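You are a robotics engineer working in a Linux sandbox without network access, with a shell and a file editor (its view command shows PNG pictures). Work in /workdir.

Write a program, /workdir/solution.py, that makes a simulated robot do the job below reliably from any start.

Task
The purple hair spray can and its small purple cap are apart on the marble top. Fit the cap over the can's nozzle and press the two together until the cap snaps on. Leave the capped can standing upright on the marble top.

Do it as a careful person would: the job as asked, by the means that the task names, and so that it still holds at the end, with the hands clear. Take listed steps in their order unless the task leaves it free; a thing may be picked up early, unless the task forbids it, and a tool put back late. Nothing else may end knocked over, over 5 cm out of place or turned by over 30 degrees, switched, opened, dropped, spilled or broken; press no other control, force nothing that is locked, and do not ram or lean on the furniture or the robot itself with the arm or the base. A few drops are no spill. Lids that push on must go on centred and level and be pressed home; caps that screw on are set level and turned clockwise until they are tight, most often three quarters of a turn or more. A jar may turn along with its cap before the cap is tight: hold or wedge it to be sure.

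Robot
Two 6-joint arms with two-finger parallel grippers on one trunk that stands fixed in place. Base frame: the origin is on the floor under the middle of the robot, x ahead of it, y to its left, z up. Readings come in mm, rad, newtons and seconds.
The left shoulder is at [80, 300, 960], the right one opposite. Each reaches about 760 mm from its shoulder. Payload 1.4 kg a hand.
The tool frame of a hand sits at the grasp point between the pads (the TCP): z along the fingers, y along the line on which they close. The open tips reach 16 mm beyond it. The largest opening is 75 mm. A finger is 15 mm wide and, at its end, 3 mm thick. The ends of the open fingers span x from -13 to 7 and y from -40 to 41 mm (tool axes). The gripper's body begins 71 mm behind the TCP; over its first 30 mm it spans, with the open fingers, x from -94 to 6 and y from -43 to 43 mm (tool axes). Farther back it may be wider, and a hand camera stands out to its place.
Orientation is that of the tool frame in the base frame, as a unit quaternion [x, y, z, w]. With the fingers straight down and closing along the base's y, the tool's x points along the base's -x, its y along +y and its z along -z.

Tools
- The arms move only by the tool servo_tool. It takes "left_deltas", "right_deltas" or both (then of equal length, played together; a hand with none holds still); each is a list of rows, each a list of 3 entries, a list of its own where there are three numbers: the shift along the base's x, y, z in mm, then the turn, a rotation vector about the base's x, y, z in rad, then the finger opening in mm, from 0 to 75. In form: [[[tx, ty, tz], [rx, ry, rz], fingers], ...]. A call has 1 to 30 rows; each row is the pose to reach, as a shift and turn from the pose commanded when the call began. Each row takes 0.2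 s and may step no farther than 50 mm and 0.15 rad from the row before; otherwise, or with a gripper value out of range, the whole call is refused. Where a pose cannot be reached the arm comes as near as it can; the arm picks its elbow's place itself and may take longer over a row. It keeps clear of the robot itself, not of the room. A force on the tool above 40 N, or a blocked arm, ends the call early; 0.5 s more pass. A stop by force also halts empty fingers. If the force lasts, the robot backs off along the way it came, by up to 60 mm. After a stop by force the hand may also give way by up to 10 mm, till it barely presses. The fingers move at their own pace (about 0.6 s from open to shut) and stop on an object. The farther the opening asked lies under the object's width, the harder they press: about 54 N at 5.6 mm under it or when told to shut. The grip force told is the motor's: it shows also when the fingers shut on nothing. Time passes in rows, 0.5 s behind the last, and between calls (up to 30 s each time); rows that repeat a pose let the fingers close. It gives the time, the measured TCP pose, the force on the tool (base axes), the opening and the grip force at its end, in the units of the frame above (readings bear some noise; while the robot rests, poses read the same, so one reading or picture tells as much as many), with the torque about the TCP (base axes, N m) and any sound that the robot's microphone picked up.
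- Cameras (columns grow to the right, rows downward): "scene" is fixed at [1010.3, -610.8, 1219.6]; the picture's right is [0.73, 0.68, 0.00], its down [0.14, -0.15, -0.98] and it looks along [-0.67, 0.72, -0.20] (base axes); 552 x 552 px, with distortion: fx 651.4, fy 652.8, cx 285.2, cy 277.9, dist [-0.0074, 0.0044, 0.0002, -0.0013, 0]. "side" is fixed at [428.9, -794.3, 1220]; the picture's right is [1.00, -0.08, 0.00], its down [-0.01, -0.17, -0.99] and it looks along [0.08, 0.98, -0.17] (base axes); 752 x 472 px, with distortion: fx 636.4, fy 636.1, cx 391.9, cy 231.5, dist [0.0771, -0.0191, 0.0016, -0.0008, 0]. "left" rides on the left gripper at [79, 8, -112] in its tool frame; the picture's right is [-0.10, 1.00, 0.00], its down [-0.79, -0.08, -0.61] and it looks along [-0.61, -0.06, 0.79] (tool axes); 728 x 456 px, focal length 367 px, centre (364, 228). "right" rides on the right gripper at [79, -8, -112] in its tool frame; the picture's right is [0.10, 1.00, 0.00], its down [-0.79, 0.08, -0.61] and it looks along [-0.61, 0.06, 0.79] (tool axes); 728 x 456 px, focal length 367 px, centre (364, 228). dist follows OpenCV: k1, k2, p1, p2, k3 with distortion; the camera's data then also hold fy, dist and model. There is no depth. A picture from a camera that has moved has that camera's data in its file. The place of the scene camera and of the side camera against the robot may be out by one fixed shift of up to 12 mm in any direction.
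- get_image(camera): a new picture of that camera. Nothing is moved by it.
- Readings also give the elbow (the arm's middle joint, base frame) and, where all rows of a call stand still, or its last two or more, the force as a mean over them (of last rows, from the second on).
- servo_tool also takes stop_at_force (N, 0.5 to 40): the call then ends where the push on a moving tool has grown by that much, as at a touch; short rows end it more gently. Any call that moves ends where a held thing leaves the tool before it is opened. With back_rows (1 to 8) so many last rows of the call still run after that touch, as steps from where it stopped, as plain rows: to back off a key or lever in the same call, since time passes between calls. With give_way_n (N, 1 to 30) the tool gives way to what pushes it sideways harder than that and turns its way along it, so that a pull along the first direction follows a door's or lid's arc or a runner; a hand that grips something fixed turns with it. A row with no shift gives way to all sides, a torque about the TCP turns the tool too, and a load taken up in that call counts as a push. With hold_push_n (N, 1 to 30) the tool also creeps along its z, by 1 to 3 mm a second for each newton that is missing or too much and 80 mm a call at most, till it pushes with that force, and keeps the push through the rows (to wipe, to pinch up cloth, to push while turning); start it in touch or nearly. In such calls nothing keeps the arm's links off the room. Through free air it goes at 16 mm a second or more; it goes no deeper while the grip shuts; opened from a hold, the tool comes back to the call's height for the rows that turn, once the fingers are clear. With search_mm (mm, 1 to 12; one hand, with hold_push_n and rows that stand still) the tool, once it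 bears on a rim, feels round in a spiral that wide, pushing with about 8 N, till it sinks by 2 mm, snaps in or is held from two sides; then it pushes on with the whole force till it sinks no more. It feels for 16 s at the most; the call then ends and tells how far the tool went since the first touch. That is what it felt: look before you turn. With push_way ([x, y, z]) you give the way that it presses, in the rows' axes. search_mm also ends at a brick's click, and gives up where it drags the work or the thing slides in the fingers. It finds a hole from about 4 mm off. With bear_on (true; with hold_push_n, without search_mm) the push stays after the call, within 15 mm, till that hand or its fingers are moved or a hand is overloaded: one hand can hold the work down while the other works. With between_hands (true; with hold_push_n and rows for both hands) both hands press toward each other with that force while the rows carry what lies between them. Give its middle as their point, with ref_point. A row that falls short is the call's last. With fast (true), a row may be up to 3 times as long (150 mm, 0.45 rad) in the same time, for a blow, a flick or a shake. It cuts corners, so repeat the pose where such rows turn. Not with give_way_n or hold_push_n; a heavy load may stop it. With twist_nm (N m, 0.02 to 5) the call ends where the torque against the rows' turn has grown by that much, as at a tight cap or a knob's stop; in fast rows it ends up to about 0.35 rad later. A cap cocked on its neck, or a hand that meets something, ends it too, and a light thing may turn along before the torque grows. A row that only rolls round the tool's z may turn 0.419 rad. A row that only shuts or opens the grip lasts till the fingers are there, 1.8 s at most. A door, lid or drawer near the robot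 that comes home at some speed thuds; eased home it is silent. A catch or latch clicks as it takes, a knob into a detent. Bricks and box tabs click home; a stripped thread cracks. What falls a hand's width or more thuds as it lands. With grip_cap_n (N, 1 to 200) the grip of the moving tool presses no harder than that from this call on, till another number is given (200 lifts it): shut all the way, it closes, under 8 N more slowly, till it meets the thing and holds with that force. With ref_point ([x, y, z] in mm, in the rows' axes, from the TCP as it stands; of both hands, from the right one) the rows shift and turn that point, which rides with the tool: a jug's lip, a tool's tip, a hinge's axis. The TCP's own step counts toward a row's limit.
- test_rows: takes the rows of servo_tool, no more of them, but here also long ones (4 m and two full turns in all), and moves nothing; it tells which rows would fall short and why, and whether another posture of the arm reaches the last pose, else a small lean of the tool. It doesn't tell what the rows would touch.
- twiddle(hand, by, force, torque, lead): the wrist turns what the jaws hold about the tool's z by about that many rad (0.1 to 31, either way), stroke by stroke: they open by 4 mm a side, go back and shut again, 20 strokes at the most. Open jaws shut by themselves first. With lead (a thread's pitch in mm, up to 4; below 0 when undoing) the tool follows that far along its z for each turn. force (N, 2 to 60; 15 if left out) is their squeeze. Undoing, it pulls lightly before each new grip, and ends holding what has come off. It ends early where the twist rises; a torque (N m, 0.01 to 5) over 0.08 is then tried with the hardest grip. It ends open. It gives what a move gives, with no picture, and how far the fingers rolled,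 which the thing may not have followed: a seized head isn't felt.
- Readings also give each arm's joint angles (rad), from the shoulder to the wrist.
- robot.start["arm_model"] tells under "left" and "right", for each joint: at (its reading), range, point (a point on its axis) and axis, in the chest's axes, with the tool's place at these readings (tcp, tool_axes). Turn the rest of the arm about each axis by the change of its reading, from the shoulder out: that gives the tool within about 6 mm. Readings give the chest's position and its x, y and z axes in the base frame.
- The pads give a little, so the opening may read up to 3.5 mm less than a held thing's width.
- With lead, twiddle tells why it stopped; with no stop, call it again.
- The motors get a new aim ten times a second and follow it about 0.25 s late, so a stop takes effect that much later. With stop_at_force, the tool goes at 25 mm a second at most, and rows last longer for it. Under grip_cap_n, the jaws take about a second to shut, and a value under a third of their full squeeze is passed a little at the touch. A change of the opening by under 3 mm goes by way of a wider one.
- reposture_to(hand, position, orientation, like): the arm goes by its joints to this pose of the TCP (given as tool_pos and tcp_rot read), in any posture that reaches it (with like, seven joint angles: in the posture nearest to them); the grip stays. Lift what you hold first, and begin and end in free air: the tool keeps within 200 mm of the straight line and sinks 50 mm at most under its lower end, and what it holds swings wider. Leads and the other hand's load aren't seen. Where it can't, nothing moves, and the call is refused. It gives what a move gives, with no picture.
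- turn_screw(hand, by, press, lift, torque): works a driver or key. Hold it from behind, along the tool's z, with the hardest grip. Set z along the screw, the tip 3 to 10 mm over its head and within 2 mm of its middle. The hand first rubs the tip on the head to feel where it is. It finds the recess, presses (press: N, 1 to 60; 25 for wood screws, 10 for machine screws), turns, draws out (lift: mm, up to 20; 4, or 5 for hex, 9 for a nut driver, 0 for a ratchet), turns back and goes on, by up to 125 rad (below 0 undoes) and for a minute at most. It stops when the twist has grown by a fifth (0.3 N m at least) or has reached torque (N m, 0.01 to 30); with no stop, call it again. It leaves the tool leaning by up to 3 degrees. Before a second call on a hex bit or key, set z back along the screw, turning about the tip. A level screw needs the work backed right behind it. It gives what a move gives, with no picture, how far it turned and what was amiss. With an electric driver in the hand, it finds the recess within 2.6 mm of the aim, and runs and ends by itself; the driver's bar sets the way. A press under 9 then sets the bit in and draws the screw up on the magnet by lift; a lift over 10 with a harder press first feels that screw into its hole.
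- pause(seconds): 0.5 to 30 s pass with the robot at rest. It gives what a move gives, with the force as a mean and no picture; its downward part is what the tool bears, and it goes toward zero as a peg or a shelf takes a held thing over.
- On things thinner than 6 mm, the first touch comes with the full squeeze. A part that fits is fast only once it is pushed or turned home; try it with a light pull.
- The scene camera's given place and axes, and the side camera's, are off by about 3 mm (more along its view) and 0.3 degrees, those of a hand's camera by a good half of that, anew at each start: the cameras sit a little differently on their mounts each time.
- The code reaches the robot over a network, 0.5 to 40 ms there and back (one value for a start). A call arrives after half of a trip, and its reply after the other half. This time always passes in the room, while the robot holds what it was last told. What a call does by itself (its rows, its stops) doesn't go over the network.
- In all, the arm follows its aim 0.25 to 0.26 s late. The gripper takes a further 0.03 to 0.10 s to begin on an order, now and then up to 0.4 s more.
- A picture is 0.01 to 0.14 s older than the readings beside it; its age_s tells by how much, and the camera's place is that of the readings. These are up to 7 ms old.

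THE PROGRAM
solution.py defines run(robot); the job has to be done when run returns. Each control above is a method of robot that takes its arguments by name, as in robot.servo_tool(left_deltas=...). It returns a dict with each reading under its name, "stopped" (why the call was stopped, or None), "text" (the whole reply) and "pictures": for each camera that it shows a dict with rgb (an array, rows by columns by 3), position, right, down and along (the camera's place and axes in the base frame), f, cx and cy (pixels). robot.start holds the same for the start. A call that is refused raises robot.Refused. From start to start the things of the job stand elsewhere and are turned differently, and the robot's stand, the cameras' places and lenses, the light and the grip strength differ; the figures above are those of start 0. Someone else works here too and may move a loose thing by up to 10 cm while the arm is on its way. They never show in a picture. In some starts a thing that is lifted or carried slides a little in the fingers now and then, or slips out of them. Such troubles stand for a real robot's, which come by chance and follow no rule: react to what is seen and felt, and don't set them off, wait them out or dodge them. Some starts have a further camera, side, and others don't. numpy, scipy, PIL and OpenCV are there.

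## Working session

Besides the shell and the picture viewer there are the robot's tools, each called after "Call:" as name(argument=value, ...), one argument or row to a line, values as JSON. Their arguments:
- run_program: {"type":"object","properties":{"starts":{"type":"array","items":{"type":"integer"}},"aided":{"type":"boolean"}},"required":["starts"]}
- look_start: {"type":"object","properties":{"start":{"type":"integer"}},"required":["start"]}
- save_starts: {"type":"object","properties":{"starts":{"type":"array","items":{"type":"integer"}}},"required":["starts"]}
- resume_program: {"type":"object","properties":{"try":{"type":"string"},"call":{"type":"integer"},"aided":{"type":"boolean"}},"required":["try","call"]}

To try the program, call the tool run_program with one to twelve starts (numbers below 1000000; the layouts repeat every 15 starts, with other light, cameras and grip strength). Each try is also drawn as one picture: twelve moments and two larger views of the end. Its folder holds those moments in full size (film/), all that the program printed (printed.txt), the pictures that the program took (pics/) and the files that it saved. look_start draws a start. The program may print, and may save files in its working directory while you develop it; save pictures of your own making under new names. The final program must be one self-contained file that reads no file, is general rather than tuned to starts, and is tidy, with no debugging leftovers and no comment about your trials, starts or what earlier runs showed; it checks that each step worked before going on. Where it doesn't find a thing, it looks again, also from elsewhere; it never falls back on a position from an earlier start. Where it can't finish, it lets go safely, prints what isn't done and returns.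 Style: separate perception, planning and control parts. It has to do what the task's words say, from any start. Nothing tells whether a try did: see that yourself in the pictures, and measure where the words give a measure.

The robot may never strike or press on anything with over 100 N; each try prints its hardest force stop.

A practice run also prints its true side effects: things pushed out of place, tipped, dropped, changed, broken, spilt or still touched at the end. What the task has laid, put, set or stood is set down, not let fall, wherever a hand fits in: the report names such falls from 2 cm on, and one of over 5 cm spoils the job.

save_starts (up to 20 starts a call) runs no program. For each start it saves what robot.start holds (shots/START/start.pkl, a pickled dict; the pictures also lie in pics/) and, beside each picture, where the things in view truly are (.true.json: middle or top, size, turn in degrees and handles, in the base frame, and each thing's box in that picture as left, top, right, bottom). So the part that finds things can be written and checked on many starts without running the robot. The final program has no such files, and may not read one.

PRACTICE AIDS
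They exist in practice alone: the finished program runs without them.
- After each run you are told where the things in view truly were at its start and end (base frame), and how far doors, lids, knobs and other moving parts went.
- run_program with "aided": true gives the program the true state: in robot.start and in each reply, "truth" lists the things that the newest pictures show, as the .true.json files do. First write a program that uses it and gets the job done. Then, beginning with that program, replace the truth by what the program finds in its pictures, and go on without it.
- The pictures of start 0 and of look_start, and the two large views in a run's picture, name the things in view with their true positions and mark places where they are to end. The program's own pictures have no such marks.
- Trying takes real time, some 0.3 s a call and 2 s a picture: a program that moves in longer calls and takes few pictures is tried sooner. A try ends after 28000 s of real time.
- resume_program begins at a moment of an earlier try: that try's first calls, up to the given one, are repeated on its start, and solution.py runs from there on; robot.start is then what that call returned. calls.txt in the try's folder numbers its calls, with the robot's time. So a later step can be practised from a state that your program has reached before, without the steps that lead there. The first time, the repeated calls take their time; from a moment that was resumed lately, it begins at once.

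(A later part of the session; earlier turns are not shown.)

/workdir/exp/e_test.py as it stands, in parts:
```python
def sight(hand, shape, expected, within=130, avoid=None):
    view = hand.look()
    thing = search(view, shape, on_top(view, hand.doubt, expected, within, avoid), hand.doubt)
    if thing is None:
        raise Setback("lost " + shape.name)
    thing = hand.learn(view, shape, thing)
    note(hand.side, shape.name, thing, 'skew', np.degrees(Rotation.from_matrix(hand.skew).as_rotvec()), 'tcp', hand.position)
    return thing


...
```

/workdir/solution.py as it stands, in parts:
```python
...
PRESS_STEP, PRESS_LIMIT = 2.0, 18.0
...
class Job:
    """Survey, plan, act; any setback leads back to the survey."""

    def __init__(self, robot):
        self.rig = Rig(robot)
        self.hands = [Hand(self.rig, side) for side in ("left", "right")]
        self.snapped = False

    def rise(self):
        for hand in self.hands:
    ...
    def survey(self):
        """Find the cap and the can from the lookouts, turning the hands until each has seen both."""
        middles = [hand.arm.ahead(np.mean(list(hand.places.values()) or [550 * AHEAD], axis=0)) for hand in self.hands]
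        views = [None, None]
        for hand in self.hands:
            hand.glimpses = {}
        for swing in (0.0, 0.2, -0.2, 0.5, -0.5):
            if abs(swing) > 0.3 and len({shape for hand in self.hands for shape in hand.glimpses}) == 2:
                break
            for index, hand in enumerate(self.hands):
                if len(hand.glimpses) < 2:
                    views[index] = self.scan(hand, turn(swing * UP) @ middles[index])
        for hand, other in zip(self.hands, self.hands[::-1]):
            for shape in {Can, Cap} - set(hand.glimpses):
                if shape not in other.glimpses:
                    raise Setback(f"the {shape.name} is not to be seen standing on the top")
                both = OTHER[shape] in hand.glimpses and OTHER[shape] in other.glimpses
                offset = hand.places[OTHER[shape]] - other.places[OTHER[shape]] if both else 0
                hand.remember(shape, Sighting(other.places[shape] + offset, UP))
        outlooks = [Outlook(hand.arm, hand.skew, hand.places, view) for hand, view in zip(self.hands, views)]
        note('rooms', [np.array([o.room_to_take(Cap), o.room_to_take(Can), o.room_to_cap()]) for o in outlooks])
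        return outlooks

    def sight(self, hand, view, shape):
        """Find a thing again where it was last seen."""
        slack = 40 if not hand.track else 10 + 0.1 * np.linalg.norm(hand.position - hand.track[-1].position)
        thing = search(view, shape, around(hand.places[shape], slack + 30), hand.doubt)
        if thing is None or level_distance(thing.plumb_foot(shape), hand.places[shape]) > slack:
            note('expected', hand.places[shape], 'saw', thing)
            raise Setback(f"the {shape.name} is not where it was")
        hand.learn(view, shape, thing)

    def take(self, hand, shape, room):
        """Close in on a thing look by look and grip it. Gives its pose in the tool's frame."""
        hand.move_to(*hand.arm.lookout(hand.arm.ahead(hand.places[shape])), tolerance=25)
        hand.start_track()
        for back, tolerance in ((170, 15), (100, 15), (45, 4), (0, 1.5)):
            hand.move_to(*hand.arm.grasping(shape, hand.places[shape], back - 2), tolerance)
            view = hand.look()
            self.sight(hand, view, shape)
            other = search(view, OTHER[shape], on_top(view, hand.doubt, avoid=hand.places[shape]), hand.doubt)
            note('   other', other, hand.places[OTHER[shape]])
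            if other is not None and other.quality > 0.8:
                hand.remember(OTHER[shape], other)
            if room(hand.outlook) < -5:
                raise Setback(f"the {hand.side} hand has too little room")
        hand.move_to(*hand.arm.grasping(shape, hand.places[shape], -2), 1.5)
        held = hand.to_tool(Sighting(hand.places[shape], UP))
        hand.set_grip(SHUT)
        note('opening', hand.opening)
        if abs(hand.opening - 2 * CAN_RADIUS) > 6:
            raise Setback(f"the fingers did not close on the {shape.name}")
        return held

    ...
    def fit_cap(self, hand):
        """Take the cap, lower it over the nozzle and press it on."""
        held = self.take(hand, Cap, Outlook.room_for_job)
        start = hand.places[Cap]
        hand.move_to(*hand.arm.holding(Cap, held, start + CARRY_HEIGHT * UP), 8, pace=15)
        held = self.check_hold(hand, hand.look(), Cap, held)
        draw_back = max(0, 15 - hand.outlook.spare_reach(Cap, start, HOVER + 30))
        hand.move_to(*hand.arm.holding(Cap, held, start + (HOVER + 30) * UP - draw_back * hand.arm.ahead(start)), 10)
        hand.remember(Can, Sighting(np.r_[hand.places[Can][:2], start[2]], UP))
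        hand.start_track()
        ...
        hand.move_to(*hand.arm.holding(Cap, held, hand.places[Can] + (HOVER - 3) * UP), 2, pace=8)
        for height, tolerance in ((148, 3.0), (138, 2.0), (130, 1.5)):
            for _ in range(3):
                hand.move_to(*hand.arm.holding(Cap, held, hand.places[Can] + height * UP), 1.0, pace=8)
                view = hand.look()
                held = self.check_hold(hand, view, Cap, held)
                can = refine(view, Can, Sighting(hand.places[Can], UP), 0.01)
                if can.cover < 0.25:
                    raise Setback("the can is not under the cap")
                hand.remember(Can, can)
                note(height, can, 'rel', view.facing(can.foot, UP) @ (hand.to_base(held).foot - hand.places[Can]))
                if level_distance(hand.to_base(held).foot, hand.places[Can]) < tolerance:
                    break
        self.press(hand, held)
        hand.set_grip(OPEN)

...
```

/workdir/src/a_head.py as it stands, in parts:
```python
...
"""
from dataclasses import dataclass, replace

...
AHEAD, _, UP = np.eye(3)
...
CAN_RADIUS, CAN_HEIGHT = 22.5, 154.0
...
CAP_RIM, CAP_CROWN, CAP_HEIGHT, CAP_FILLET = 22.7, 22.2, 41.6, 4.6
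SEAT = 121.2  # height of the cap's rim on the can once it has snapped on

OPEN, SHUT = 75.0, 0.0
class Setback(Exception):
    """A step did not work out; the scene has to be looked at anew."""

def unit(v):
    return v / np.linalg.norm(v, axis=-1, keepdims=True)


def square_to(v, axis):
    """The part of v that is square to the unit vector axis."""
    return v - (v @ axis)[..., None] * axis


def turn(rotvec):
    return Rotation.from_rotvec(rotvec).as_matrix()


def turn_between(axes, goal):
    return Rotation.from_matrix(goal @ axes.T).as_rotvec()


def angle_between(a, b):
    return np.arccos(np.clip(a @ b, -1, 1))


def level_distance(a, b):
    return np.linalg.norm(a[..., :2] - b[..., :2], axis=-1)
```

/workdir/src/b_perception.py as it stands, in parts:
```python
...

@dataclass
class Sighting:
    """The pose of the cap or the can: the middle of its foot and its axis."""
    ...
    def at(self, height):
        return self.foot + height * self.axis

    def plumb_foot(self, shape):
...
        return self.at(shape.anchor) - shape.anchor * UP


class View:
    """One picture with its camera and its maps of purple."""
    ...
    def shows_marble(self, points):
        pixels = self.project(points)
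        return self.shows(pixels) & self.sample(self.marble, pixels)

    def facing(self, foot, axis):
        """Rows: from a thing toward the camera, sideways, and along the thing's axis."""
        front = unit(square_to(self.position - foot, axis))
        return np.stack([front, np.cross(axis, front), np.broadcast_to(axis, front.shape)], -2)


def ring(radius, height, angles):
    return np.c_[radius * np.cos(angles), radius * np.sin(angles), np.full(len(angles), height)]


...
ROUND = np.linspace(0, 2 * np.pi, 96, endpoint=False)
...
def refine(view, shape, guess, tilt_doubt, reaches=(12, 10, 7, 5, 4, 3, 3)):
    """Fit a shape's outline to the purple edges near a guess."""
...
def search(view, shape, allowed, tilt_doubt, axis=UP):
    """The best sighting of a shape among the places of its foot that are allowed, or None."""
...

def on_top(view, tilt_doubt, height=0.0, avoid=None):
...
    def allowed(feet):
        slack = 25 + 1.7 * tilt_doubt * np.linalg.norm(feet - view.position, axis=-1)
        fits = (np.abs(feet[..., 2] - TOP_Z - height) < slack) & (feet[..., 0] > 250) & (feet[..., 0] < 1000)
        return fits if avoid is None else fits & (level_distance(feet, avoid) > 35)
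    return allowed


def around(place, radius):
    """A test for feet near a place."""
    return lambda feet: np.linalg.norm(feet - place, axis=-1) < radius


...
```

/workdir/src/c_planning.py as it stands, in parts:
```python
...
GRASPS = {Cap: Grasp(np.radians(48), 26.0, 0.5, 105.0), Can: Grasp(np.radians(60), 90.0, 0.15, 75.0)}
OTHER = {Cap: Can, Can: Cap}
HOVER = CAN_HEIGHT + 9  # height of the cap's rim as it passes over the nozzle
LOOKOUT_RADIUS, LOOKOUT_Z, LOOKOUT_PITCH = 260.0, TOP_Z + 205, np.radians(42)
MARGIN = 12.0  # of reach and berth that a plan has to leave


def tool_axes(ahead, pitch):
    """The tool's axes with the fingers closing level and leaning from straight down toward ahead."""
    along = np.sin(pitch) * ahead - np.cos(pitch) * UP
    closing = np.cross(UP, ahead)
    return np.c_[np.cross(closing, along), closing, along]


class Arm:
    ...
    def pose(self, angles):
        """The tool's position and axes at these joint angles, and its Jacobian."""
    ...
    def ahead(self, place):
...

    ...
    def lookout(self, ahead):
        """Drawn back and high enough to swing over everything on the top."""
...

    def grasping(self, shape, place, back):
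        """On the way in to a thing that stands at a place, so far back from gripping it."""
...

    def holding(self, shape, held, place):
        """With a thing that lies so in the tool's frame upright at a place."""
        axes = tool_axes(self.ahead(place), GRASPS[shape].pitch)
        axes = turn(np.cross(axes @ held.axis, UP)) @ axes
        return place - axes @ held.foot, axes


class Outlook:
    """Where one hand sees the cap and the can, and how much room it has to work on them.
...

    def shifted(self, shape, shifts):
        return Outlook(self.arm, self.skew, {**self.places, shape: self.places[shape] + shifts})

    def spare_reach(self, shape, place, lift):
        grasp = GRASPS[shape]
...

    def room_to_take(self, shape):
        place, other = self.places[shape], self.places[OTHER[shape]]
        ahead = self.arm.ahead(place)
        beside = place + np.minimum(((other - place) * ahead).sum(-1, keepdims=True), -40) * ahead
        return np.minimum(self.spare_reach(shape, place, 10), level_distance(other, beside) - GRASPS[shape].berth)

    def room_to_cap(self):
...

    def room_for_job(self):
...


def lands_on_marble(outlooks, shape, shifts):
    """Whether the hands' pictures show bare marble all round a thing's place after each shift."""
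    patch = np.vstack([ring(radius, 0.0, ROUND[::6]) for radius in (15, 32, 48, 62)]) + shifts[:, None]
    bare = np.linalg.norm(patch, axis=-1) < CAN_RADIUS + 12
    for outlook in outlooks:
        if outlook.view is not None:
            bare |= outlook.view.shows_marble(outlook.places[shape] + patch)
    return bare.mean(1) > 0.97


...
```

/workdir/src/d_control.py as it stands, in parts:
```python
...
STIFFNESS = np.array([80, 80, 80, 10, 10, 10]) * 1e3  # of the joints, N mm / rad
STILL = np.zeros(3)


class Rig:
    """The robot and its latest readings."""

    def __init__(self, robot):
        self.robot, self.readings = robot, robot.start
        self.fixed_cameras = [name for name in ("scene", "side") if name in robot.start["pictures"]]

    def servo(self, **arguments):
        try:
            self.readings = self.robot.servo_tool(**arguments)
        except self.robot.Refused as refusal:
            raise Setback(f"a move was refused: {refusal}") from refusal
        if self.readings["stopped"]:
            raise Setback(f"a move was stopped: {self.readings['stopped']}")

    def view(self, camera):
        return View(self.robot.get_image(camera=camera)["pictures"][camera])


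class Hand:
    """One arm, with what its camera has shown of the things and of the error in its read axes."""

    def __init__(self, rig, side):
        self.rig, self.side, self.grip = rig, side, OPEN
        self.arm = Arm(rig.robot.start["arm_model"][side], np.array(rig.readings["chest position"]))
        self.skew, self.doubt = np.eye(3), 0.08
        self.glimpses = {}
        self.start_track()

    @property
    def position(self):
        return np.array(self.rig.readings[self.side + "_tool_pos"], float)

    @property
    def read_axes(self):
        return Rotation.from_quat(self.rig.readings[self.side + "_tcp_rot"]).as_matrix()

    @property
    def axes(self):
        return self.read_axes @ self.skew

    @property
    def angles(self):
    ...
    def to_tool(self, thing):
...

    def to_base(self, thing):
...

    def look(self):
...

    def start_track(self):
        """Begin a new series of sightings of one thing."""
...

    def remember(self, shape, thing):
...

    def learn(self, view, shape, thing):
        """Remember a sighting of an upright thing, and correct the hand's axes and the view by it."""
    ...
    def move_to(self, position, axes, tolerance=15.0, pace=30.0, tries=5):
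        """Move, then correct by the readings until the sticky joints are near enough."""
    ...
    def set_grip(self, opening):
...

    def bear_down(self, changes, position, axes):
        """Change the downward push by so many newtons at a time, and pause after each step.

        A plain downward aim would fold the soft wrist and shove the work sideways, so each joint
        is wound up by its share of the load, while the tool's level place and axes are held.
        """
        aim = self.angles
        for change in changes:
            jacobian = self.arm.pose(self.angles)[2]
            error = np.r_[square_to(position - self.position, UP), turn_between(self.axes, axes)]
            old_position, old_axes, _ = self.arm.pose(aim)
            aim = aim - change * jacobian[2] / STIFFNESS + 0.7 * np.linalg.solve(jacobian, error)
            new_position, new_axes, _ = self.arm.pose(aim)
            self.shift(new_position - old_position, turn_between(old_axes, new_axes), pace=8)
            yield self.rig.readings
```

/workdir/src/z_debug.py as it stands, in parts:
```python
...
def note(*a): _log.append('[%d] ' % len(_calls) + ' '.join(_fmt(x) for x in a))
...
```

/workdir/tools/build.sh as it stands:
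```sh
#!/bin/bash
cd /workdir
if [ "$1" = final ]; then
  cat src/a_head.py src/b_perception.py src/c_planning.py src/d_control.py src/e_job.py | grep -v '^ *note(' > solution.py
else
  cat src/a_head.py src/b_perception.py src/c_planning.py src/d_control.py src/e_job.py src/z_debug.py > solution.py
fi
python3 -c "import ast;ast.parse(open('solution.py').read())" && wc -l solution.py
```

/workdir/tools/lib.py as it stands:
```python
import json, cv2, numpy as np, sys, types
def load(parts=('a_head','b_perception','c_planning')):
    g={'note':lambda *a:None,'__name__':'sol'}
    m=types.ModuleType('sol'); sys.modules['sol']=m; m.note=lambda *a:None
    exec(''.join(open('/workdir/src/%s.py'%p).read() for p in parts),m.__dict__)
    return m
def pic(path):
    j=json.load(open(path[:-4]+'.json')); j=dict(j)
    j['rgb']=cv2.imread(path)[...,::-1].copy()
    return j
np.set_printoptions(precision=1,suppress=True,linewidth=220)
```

View /workdir/view/m.png

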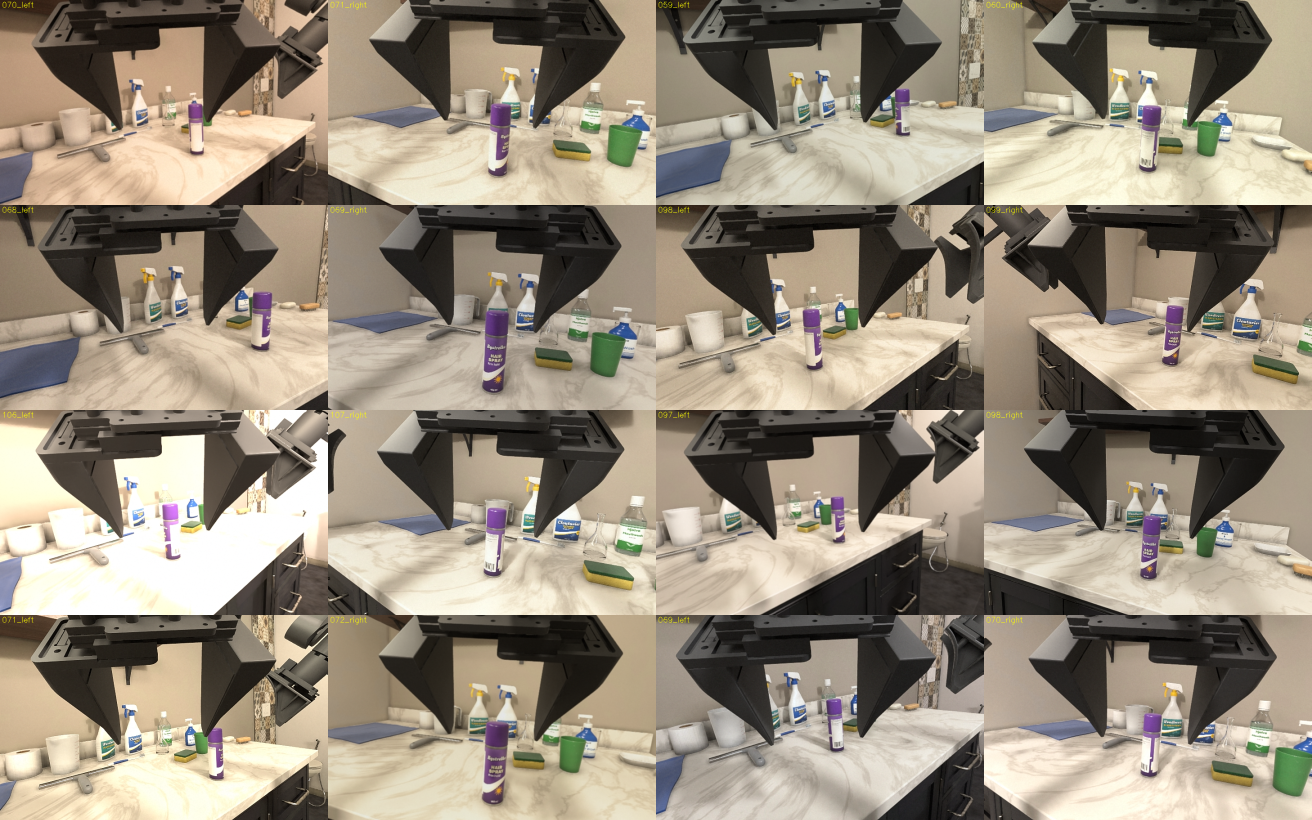

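```bash
cd /workdir && python3 - <<'E'
p='src/a_head.py'; s=open(p).read()
s=s.replace("SEAT = 121.2","SEAT = 121.8")
s=s.replace('''def unit(v):''','''class Lost(Setback):
    """A thing is not where it was last seen."""


def unit(v):''')
open(p,'w').write(s)

p='src/b_perception.py'; s=open(p).read()
s=s.replace('''
    def plumb_foot(self, shape):
        """The foot of a thing known to be upright, reckoned from its best measured point."""
        return self.at(shape.anchor) - shape.anchor * UP
''','')
s=s.replace('''@dataclass
class Glimpse:''','''def find_standing(view, shape, tilt_doubt, avoid=None):
    """A clear sighting of a shape standing anywhere on the top, or None."""
    thing = search(view, shape, on_top(view, tilt_doubt, avoid), tilt_doubt)
    note('   find', shape.name, thing)
    return thing if thing is not None and thing.cover > 0.72 else None


def find_cap_on(view, can):
    """A sighting of the cap sitting on this can, or None."""
    cap = refine(view, Cap, Sighting(can.at(SEAT), can.axis), 0.02)
    return cap if cap.cover > 0.65 and np.linalg.norm(cap.foot - can.at(SEAT)) < 30 else None


@dataclass
class Glimpse:''')
s=s.replace('''def on_top(view, tilt_doubt, height=0.0, avoid=None):
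    """A test for feet that may be at a height over the marble top, as far as this view can tell."""''','''def on_top(view, tilt_doubt, avoid=None):
    """A test for feet that may stand on the marble top, as far as this view can tell."""''')
s=s.replace("TOP_Z - height)","TOP_Z)")
open(p,'w').write(s)

p='src/c_planning.py'; s=open(p).read()
s=s.replace('''        axes = turn(np.cross(axes @ held.axis, UP)) @ axes
''','''        lean = np.cross(axes @ held.axis, UP)
        axes = turn(lean * MOST_LEAN / max(np.linalg.norm(lean), MOST_LEAN)) @ axes
''')
s=s.replace("MARGIN = 12.0  # of reach and berth that a plan has to leave\n","""MARGIN = 12.0  # of reach and berth that a plan has to leave
MOST_LEAN = 0.12  # by which the hand makes up for a thing that has turned in the fingers
SHIFTS = np.mgrid[-200:201:10, -200:201:10, 0:1].reshape(3, -1).T.astype(float)
""")
i=s.index("def lands_on_marble")
s=s[:i]+'''def lands_on_marble(outlooks, shape):
    """For each of the shifts, whether the hands' pictures show bare marble all round the new place."""
    patch = np.vstack([ring(radius, 0.0, ROUND[::6]) for radius in (15, 32, 48, 62)]) + SHIFTS[:, None]
    bare = np.linalg.norm(patch, axis=-1) < CAN_RADIUS + 12
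    for outlook in outlooks:
        bare |= outlook.view.shows_marble(outlook.places[shape] + patch)
    return bare.mean(1) > 0.97


def plan_relocation(outlooks):
    """The move of the cap or the can that helps most, as (hand's index, shape, shift), or None."""
    def prospects(outlook):
        taking, capping = outlook.room_to_take(Cap), outlook.room_to_cap()
        return (np.minimum(taking, 3 * MARGIN) + 1.5 * np.minimum(capping, 3 * MARGIN)
                + 60 * (np.minimum(taking, capping) > 2 * MARGIN))

    best, best_worth = None, max(prospects(outlook) for outlook in outlooks)
    for shape, effort in ((Cap, 5), (Can, 15)):
        worth = np.max([prospects(outlook.shifted(shape, SHIFTS)) for outlook in outlooks], axis=0)
        worth = worth - effort - 0.12 * np.linalg.norm(SHIFTS, axis=1)
        worth[~lands_on_marble(outlooks, shape)] = -np.inf
        for index, mover in enumerate(outlooks):
            room = np.min([mover.shifted(shape, share * SHIFTS).room_to_take(shape)
                           for share in np.linspace(0, 1, 6)], axis=0)
            option = np.where(room > 0, worth + 0.5 * np.minimum(room, 2 * MARGIN) - MARGIN, -np.inf)
            if option.max() > best_worth:
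                best, best_worth = (index, shape, SHIFTS[option.argmax()]), option.max()
    return best


def plan(outlooks):
    """The next step, as (hand's index, shape, shift); with no shift, that hand does the capping."""
    rooms = [outlook.room_for_job() for outlook in outlooks]
    relocation = plan_relocation(outlooks) if max(rooms) < MARGIN and not outlooks[0].capped else None
    if relocation is None and max(rooms) < -5:
        raise Setback("no hand has the reach and the room to go on")
    return relocation or (int(np.argmax(rooms)), Cap, None)


def plan_return(outlook, outlooks):
    """The least shift from the cap's old place that lets the hand stand it down clear of the can."""
    free = (outlook.shifted(Cap, SHIFTS).room_to_take(Cap) > -10) & lands_on_marble(outlooks, Cap)
    if outlook.room_to_take(Cap) > -10 or not free.any():
        return np.zeros(3)
    return SHIFTS[free][np.linalg.norm(SHIFTS[free], axis=1).argmin()]


'''
s=s.replace('''    def shifted(self, shape, shifts):''','''    @property
    def capped(self):
        return self.places[Cap][..., 2] - self.places[Can][..., 2] > SEAT * 0.75

    def shifted(self, shape, shifts):''')
s=s.replace('''        return np.minimum(self.spare_reach(shape, place, 10), level_distance(other, beside) - GRASPS[shape].berth)
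''','''        berth = np.where(self.capped, np.inf, level_distance(other, beside) - GRASPS[shape].berth)
        return np.minimum(self.spare_reach(shape, place, 10), berth)
''')
open(p,'w').write(s)

p='src/d_control.py'; s=open(p).read()
i=s.index("    def bear_down(")
s=s[:i]+'''    def carry_to(self, place, tolerance, pace=30.0, tries=5):
        self.move_to(*self.arm.holding(self.load.shape, self.load.held, place), tolerance, pace, tries)

    def withdraw(self):
        """Draw straight back to the lookout."""
        position, axes = self.arm.lookout(self.arm.ahead(self.position))
        if np.linalg.norm(position - self.position) > 40:
            self.move_to(position, axes, 25)

    def press_down(self, position, axes):
        """Push down harder step by step until there is a snap, then ease off. Tells if there was one.

        A plain downward aim would fold the soft wrist and shove the work sideways, so each joint
        is wound up by its share of the load, while the tool's level place and axes are held.
        """
        def aim_at(new):
            (old_position, old_axes, _), (new_position, new_axes, _) = self.arm.pose(aims[-1]), self.arm.pose(new)
            self.shift(new_position - old_position, turn_between(old_axes, new_axes), pace=8)
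            aims.append(new)
            note('press', len(aims) - 1, self.position - position, np.degrees(turn_between(axes, self.axes)), self.rig.readings[self.side + '_force'])

        aims, snaps = [self.angles], self.rig.snaps
        while self.rig.snaps == snaps and len(aims) * PRESS_STEP <= PRESS_LIMIT:
            jacobian = self.arm.pose(self.angles)[2]
            error = np.r_[square_to(position - self.position, UP), turn_between(self.axes, axes)]
            aim_at(aims[-1] - PRESS_STEP * jacobian[2] / STIFFNESS + 0.7 * np.linalg.solve(jacobian, error))
        aim_at(aims[0] + 0.15 * (aims[-1] - aims[0]))


'''
s=s.replace("then ease off. Tells if there was one.","then ease off.")
s=s.replace("STILL = np.zeros(3)\n","""PRESS_STEP, PRESS_LIMIT = 2.0, 20.0  # N
STILL = np.zeros(3)


@dataclass
class Load:
    \"\"\"What a hand holds: its shape, its pose in the tool's frame and a place where it can stand.\"\"\"
    shape: type
    held: Sighting
    home: np.ndarray
""")
s=s.replace("        self.robot, self.readings = robot, robot.start\n","        self.robot, self.readings, self.snaps = robot, robot.start, 0\n")
s=s.replace('''        if self.readings["stopped"]:''','''        self.snaps += "snap" in str(self.readings.get("heard"))
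        if self.readings["stopped"]:''')
s=s.replace('"""The robot and its latest readings."""','"""The robot, its latest readings and the count of snaps it has heard."""')
s=s.replace("        self.rig, self.side, self.grip = rig, side, OPEN\n","        self.rig, self.side, self.grip, self.load = rig, side, OPEN, None\n")
s=s.replace('''    @property
    def places(self):''','''    @property
    def grips(self):
        return self.grip == SHUT and abs(self.opening - 2 * CAN_RADIUS) < 10

    @property
    def places(self):''')
open(p,'w').write(s)
E
cat > src/e_job.py <<'E'
# ---------------------------------------------------------------------------------------------
# The job
# ---------------------------------------------------------------------------------------------

CARRY = 20.0  # height at which things are moved about on the top
OVERPASS = HOVER + 30  # height at which the cap is safe from the can, wherever that is
SWINGS = (0.0, 0.2, -0.2, 0.5, -0.5)
ROUNDS = 14


class Job:
    """Survey, plan, act; any setback leads back to the survey."""

    def __init__(self, robot):
        self.rig = Rig(robot)
        self.hands = [Hand(self.rig, side) for side in ("left", "right")]
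        self.outlooks, self.snapped = [], False

    def other(self, hand):
        return self.hands[hand is self.hands[0]]

    # Looking

    def scan(self, hand, ahead, shapes):
        """Look from a hand's lookout for those of the shapes that it has not yet seen."""
        hand.move_to(*hand.arm.lookout(ahead), 25)
        view = hand.look()
        if Can not in hand.glimpses and (can := find_standing(view, Can, hand.doubt)):
            if cap := find_cap_on(view, can):
                hand.remember(Cap, Sighting(can.at(SEAT), cap.axis))
            hand.start_track()
            hand.learn(view, Can, can)
        if Cap in shapes and Cap not in hand.glimpses:
            if cap := find_standing(view, Cap, hand.doubt, hand.places.get(Can)):
                hand.remember(Cap, cap)
        return view

    def ask_fixed_cameras(self, shape, avoid=None):
        for camera in self.rig.fixed_cameras:
            if thing := find_standing(self.rig.view(camera), shape, 0.01, avoid):
                return thing.foot
        raise Setback(f"the {shape.name} is not to be seen standing on the top")

    def survey(self):
        """Find the cap and the can from the lookouts, turning the hands until they have seen both."""
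        middles = [hand.arm.ahead(np.mean(list(hand.places.values()) or [550 * AHEAD], 0)) for hand in self.hands]
        views = {}
        for hand in self.hands:
            hand.glimpses = {}
        for swing in SWINGS:
            if abs(swing) > 0.3 and len({shape for hand in self.hands for shape in hand.glimpses}) == 2:
                break
            for hand, middle in zip(self.hands, middles):
                if len(hand.glimpses) < 2:
                    views[hand] = self.scan(hand, turn(swing * UP) @ middle, (Can, Cap))
        for shape in (Can, Cap):
            for hand in self.hands:
                if shape not in hand.glimpses:
                    hand.remember(shape, Sighting(self.borrow_place(hand, shape), UP))
        self.outlooks = [Outlook(hand.arm, hand.skew, hand.places, views[hand]) for hand in self.hands]
        note('rooms', [np.array([o.room_to_take(Cap), o.room_to_take(Can), o.room_to_cap(), o.capped]) for o in self.outlooks])

    def borrow_place(self, hand, shape):
        """The place of a thing that this hand has not seen, from another camera."""
        own, others, landmark = hand.places, self.other(hand).places, OTHER[shape]
        if shape not in others:
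            return self.ask_fixed_cameras(shape, own.get(landmark))
        if landmark in own and landmark in others:
            return others[shape] + own[landmark] - others[landmark]
        return others[shape]

    def sight(self, hand, view, shape):
        """Measure a thing again where it was last seen."""
        slack = 10 + 0.1 * np.linalg.norm(hand.position - hand.track[-1].position) if hand.track else 45
        thing = search(view, shape, around(hand.places[shape], slack + 30), hand.doubt)
        if thing is None or level_distance(thing.at(shape.anchor), hand.places[shape]) > slack:
            note('expected', hand.places[shape], 'saw', thing)
            raise Lost(f"the {shape.name} is not where it was")
        hand.learn(view, shape, thing)

    def seek_can(self, hand):
        """Find the can anew for a hand that holds the cap, through the other hand's camera."""
        helper = self.other(hand)
        old_place, old_glimpse = helper.places[Can], helper.glimpses.pop(Can)
        for swing in SWINGS[:3]:
            self.scan(helper, turn(swing * UP) @ helper.arm.ahead(old_place), (Can,))
            if Can in helper.glimpses:
                place = hand.places[Can] + helper.places[Can] - old_glimpse.place(helper.skew)
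                break
        else:
            helper.glimpses[Can] = old_glimpse
            place = self.ask_fixed_cameras(Can)
        hand.remember(Can, Sighting(np.r_[place[:2], hand.places[Can][2]], UP))
        note('can now at', hand.places[Can])

    def check_hold(self, hand):
        """Measure anew how the load lies in the fingers. Gives the view."""
        load, view = hand.load, hand.look()
        expected = hand.to_base(load.held)
        thing = refine(view, load.shape, expected, 0.1)
        if thing.quality < 0.55:
            thing = search(view, load.shape, around(expected.foot, 35), 0.2, expected.axis)
        if thing is None or not hand.grips:
            raise Setback(f"the {load.shape.name} is not as it was in the fingers")
        load.held = hand.to_tool(thing)
        note('held', load.held, hand.opening)
        return view

    # Handling

    def take(self, hand, shape, room):
        """Close in on a thing look by look, as long as there is room, then grip it and lift it."""
        hand.move_to(*hand.arm.lookout(hand.arm.ahead(hand.places[shape])), 25)
        hand.start_track()
        for back, tolerance in ((168, 15), (98, 15), (43, 4), (-2, 1.5)):
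            hand.move_to(*hand.arm.grasping(shape, hand.places[shape], back), tolerance)
            view = hand.look()
            self.sight(hand, view, shape)
            if not hand.outlook.capped and (other := find_standing(view, OTHER[shape], hand.doubt, hand.places[shape])):
                hand.remember(OTHER[shape], other)
            if room(hand.outlook) < -8:
                raise Setback(f"the {hand.side} hand has too little room")
        place = hand.places[shape]
        hand.move_to(*hand.arm.grasping(shape, place, -2), 1.5)
        hand.load = Load(shape, hand.to_tool(Sighting(place, UP)), place)
        hand.set_grip(SHUT)
        note('opening', hand.opening)
        if not hand.grips:
            raise Setback(f"the fingers did not close on the {shape.name}")
        hand.carry_to(place + CARRY * UP, 6, pace=15)
        return self.check_hold(hand)

    def let_go(self, hand):
        hand.load = None
        hand.set_grip(OPEN)

    def set_down(self, hand):
        hand.carry_to(hand.load.home - UP, 3, pace=6, tries=3)
        self.let_go(hand)

    def pass_over(self, hand, place):
        """Bring the cap high over a place, or as near to that as the arm reaches."""
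        short = max(0.0, 15 - hand.outlook.spare_reach(Cap, np.r_[place[:2], hand.places[Can][2]], OVERPASS))
        hand.carry_to(np.r_[place[:2], hand.places[Can][2] + OVERPASS] - short * hand.arm.ahead(place), 10)

    def put_back(self, hand):
        """Stand the load down where it is safe."""
        load = hand.load
        with suppress(Setback):
            self.check_hold(hand)
        foot = hand.to_base(load.held).foot
        if load.shape is Cap and foot[2] > load.home[2] + 3 * CARRY:
            load.home = hand.places[Cap] + plan_return(hand.outlook, self.outlooks)
            self.pass_over(hand, foot)
            self.pass_over(hand, load.home)
        if np.linalg.norm(foot - load.home) > 10:
            hand.carry_to(load.home + CARRY * UP, 6, pace=15)
            self.set_down(hand)
        self.let_go(hand)

    def clear_hands(self):
        """Have both hands empty, open and drawn back."""
        for hand in self.hands:
            if hand.load and hand.grips:
                self.put_back(hand)
            hand.withdraw()
            if hand.grip != OPEN:
                self.let_go(hand)

    def relocate(self, hand, shape, shift):
        """Carry a thing, just clear of the top, to a place where it can be worked on."""
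        self.take(hand, shape, lambda outlook: outlook.room_to_take(shape))
        hand.carry_to(hand.load.home + shift + CARRY * UP, 6, pace=15)
        hand.load.home = hand.load.home + shift
        self.check_hold(hand)
        self.set_down(hand)

    # Capping

    def check_cap(self, hand):
        """As check_hold, and that the cap still lies well enough to be pressed on."""
        view, held = self.check_hold(hand), hand.load.held
        grip_height = -held.foot @ held.axis
        lean = angle_between(held.axis, tool_axes(AHEAD, GRASPS[Cap].pitch).T @ UP)
        if not 12 < grip_height < 39 or np.linalg.norm(square_to(held.foot, held.axis)) > 13 or lean > MOST_LEAN:
            raise Setback("the cap has slid too far in the fingers")
        return view

    def close_in_on_can(self, hand):
        """Bring the cap up to the can look by look, and hold it over the nozzle."""
        if hand.outlook.room_to_cap() < -8:
            raise Setback(f"the can is beyond the {hand.side} hand's reach")
        hand.start_track()
        for back, height, tolerance in ((80, HOVER + 22, 8), (45, HOVER + 3, 3), (20, HOVER, 2)):
            can = hand.places[Can]
            hand.carry_to(can + height * UP - back * hand.arm.ahead(can), tolerance)
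            self.sight(hand, self.check_cap(hand), Can)
        hand.carry_to(hand.places[Can] + (HOVER - 3) * UP, 2, pace=8)

    def lower_onto_can(self, hand):
        """Go down in stages, each only once the cap is seen to be centred."""
        for height, tolerance in ((148, 3.0), (138, 2.0), (130, 1.5)):
            for _ in range(3):
                hand.carry_to(hand.places[Can] + height * UP, 1.0, pace=8)
                view = self.check_cap(hand)
                can = refine(view, Can, Sighting(hand.places[Can], UP), 0.01)
                if can.cover < 0.25:
                    raise Lost("the can is not under the cap")
                hand.remember(Can, can)
                offset = level_distance(hand.to_base(hand.load.held).foot, hand.places[Can])
                note(height, can, 'rel', view.facing(can.foot, UP) @ (hand.to_base(hand.load.held).foot - hand.places[Can]))
                if offset < tolerance:
                    break
            if offset > 2.5 * tolerance:
                raise Setback("the cap does not come over the middle of the can")

    def fit_cap(self, hand):
        """Take the cap, lower it over the nozzle and press it on."""
        on_can = hand.outlook.capped
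        view = self.take(hand, Cap, Outlook.room_for_job)
        cap = hand.to_base(hand.load.held)
        if on_can and refine(view, Can, Sighting(cap.at(-SEAT), cap.axis), 0.01, (5, 4, 3)).cover > 0.3:
            self.snapped = True  # the can has come up with the cap
            self.set_down(hand)
            return
        home = hand.load.home
        hand.remember(Can, Sighting(home - SEAT * UP if on_can else np.r_[hand.places[Can][:2], home[2]], UP))
        self.pass_over(hand, home)
        for tries_left in (2, 1, 0):
            try:
                self.close_in_on_can(hand)
                self.lower_onto_can(hand)
                break
            except Lost:
                self.pass_over(hand, hand.to_base(hand.load.held).foot)
                self.seek_can(hand)
                if not tries_left:
                    raise
        seat = hand.load.home = hand.places[Can] + (SEAT + 2) * UP
        snaps = self.rig.snaps
        try:
            hand.carry_to(seat, 1.5, pace=4, tries=2)
            hand.press_down(*hand.arm.holding(Cap, hand.load.held, seat))
        finally:
            self.snapped = self.rig.snaps > snaps
        self.let_go(hand)

    def step(self):
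        """Take the next step, if one is needed. Tells whether the job is done."""
        self.clear_hands()
        self.survey()
        self.snapped &= any(outlook.capped for outlook in self.outlooks)
        if self.snapped:
            return True
        index, shape, shift = plan(self.outlooks)
        note('PLAN', self.hands[index].side, shape.name, shift)
        if shift is None:
            self.fit_cap(self.hands[index])
        else:
            self.relocate(self.hands[index], shape, shift)
        return False


def run(robot):
    job = Job(robot)
    with suppress(Setback):
        for hand in job.hands:
            hand.shift(90 * UP - 70 * AHEAD)
    for _ in range(ROUNDS):
        try:
            if job.step():
                print("Done: the cap has snapped on and the can stands upright.")
                return
        except Setback as setback:
            note('SETBACK', setback)
            print(f"Setback: {setback}.")
    for _ in range(3):
        with suppress(Setback):
            job.clear_hands()
    print("Not done: the cap is not seen to be fast on the upright can.")
E
sed -i 's/^from dataclasses import/from contextlib import suppress\nfrom dataclasses import/' src/a_head.py
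python3 --version; tools/build.sh
cat > tools/t15.py <<'E'
import sys,glob,os,time; sys.path.insert(0,'/workdir/tools')
from lib import *
import pickle
S=load()
for k in range(20):
    st=pickle.load(open('/workdir/shots/%d/start.pkl'%k,'rb'))
    for cam in ('scene','side'):
        if cam not in st['pictures']: continue
        tr={t['name']:np.array(t['centre']) for t in json.load(open('/workdir/shots/%d/pics/000_%s.true.json'%(k,cam)))['things']}
        t0=time.time(); v=S.View(st['pictures'][cam]); can=S.find_standing(v,S.Can,0.01); cap=S.find_standing(v,S.Cap,0.01,None if can is None else can.foot)
        f=lambda t,n:'%-22s'%(('-' if n not in tr else 'MISS') if t is None else ('FALSE' if n not in tr else str((t.foot-np.r_[tr[n][:2],860]).round()))) 
        print(k,cam,f(can,'hair spray can'),f(cap,'lid'),'%.1fs'%(time.time()-t0))
E
python3 tools/t15.py
```

```text
Python 3.13.15
988 solution.py
0 scene [ 1. -1.  8.]          [  9. -14.  15.]       0.4s
0 side [ 3. -6.  4.]          MISS                   0.3s
1 scene MISS                   [27. 12. -7.]          0.1s
1 side [ 4. -1.  5.]          [11.  6. 10.]          0.3s
2 scene MISS                   [ 6. 12. 12.]          0.2s
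3 scene MISS                   [18. 15.  0.]          0.1s
3 side MISS                   [ -1. -11.  12.]       0.4s
4 scene MISS                   MISS                   0.3s
4 side MISS                   MISS                   0.1s
5 scene MISS                   MISS                   0.3s
6 scene MISS                   [  4. -19.  15.]       0.3s
6 side [ -4. -14.  13.]       MISS                   0.1s
7 scene MISS                   [-12. -11.  11.]       0.1s
7 side [-2. -4.  6.]          [-2. -8.  7.]          0.4s
8 scene MISS                   MISS                   0.1s
8 side [-7. -4.  7.]          [ -0. -13.  13.]       0.3s
9 scene [ 0. -4.  7.]          [10.  6. 13.]          0.4s
9 side MISS                   [ 13. -13.  15.]       0.4s
10 scene MISS                   [ 0. -6. 10.]          0.4s
10 side [-6. -1.  6.]          [-7.  8.  3.]          0.2s
11 scene MISS                   [10. -8. 10.]          0.3s
11 side [  3. -10.  14.]       [ 3. -9. 11.]          0.1s
12 scene MISS                   [-12. -12.  14.]       0.2s
12 side MISS                   [  6. -17.  12.]       0.4s
13 scene [-9. -6.  8.]          [-11. -13.  14.]       0.2s
13 side MISS                   [-5.  8. -9.]          0.1s
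14 scene MISS                   [ -0.  13. -10.]       0.1s
14 side [-3. -6.  4.]          MISS                   0.2s
15 scene [-2. -0.  5.]          MISS                   0.3s
15 side [2. 0. 6.]             [ 3. -9. 10.]          0.2s
16 scene MISS                   [ 2.  5. 18.]          0.2s
16 side MISS                   [13.  9.  3.]          0.2s
17 scene MISS                   [  5.  20. -13.]       0.1s
17 side [ 2. -4.  5.]          MISS                   0.2s
18 scene MISS                   [-10.   4.   6.]       0.2s
18 side MISS                   [-0. -7. 13.]          0.3s
19 scene [  2. -10.   6.]       MISS                   0.3s
19 side MISS                   MISS                   0.1s
```

```bash
cd /workdir && python3 - <<'E'
p='src/e_job.py'; s=open(p).read()
i=s.index("    def fit_cap("); j=s.index("    def step(")
s=s[:i]+'''    def bring_to_can(self, hand):
        """Carry the cap from the top to the can, following the can if that has been moved."""
        hand.remember(Can, Sighting(np.r_[hand.places[Can][:2], hand.load.home[2]], UP))
        self.pass_over(hand, hand.load.home)
        for _ in range(3):
            with suppress(Lost):
                self.close_in_on_can(hand)
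                self.lower_onto_can(hand)
                return
            self.pass_over(hand, hand.to_base(hand.load.held).foot)
            self.seek_can(hand)
        raise Setback("the can could not be followed")

    def press_on(self, hand):
        seat = hand.load.home = hand.places[Can] + (SEAT + 2) * UP
        snaps = self.rig.snaps
        try:
            hand.carry_to(seat, 1.5, pace=4, tries=2)
            hand.press_down(*hand.arm.holding(Cap, hand.load.held, seat))
        finally:
            self.snapped = self.rig.snaps > snaps
        self.let_go(hand)

    def fit_cap(self, hand):
        """Take the cap, lower it over the nozzle and press it on.

        If it already sits on the can, lifting it is the light pull that shows whether it is fast.
        """
        on_can = hand.outlook.capped
        view = self.take(hand, Cap, Outlook.room_for_job)
        cap = hand.to_base(hand.load.held)
        if not on_can:
            self.bring_to_can(hand)
        elif refine(view, Can, Sighting(cap.at(-SEAT), cap.axis), 0.01, (5, 4, 3)).cover > 0.3:
            self.snapped = True
            self.set_down(hand)
            return
        else:
            hand.remember(Can, Sighting(hand.load.home - SEAT * UP, UP))
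            self.lower_onto_can(hand)
        self.press_on(hand)

'''+s[j:]
open(p,'w').write(s)
E
tools/build.sh
cat > tools/rep.sh <<'E'
#!/bin/bash
for d in /workdir/runs/$1_start*; do echo "== $(basename $d): $(grep -E 'PLAN|SETBACK|expected|can now|Traceback|stopped' $d/log.txt | cut -c1-130 | tr -s ' ' | tr '\n' ';') snapN=$(grep -A1 'heard: snap' $d/log.txt | grep -o 'press [0-9]*' | awk '{print $2*2}' | tr '\n' ' ')"; done
E
chmod +x tools/rep.sh
```

```text
999 solution.py
```

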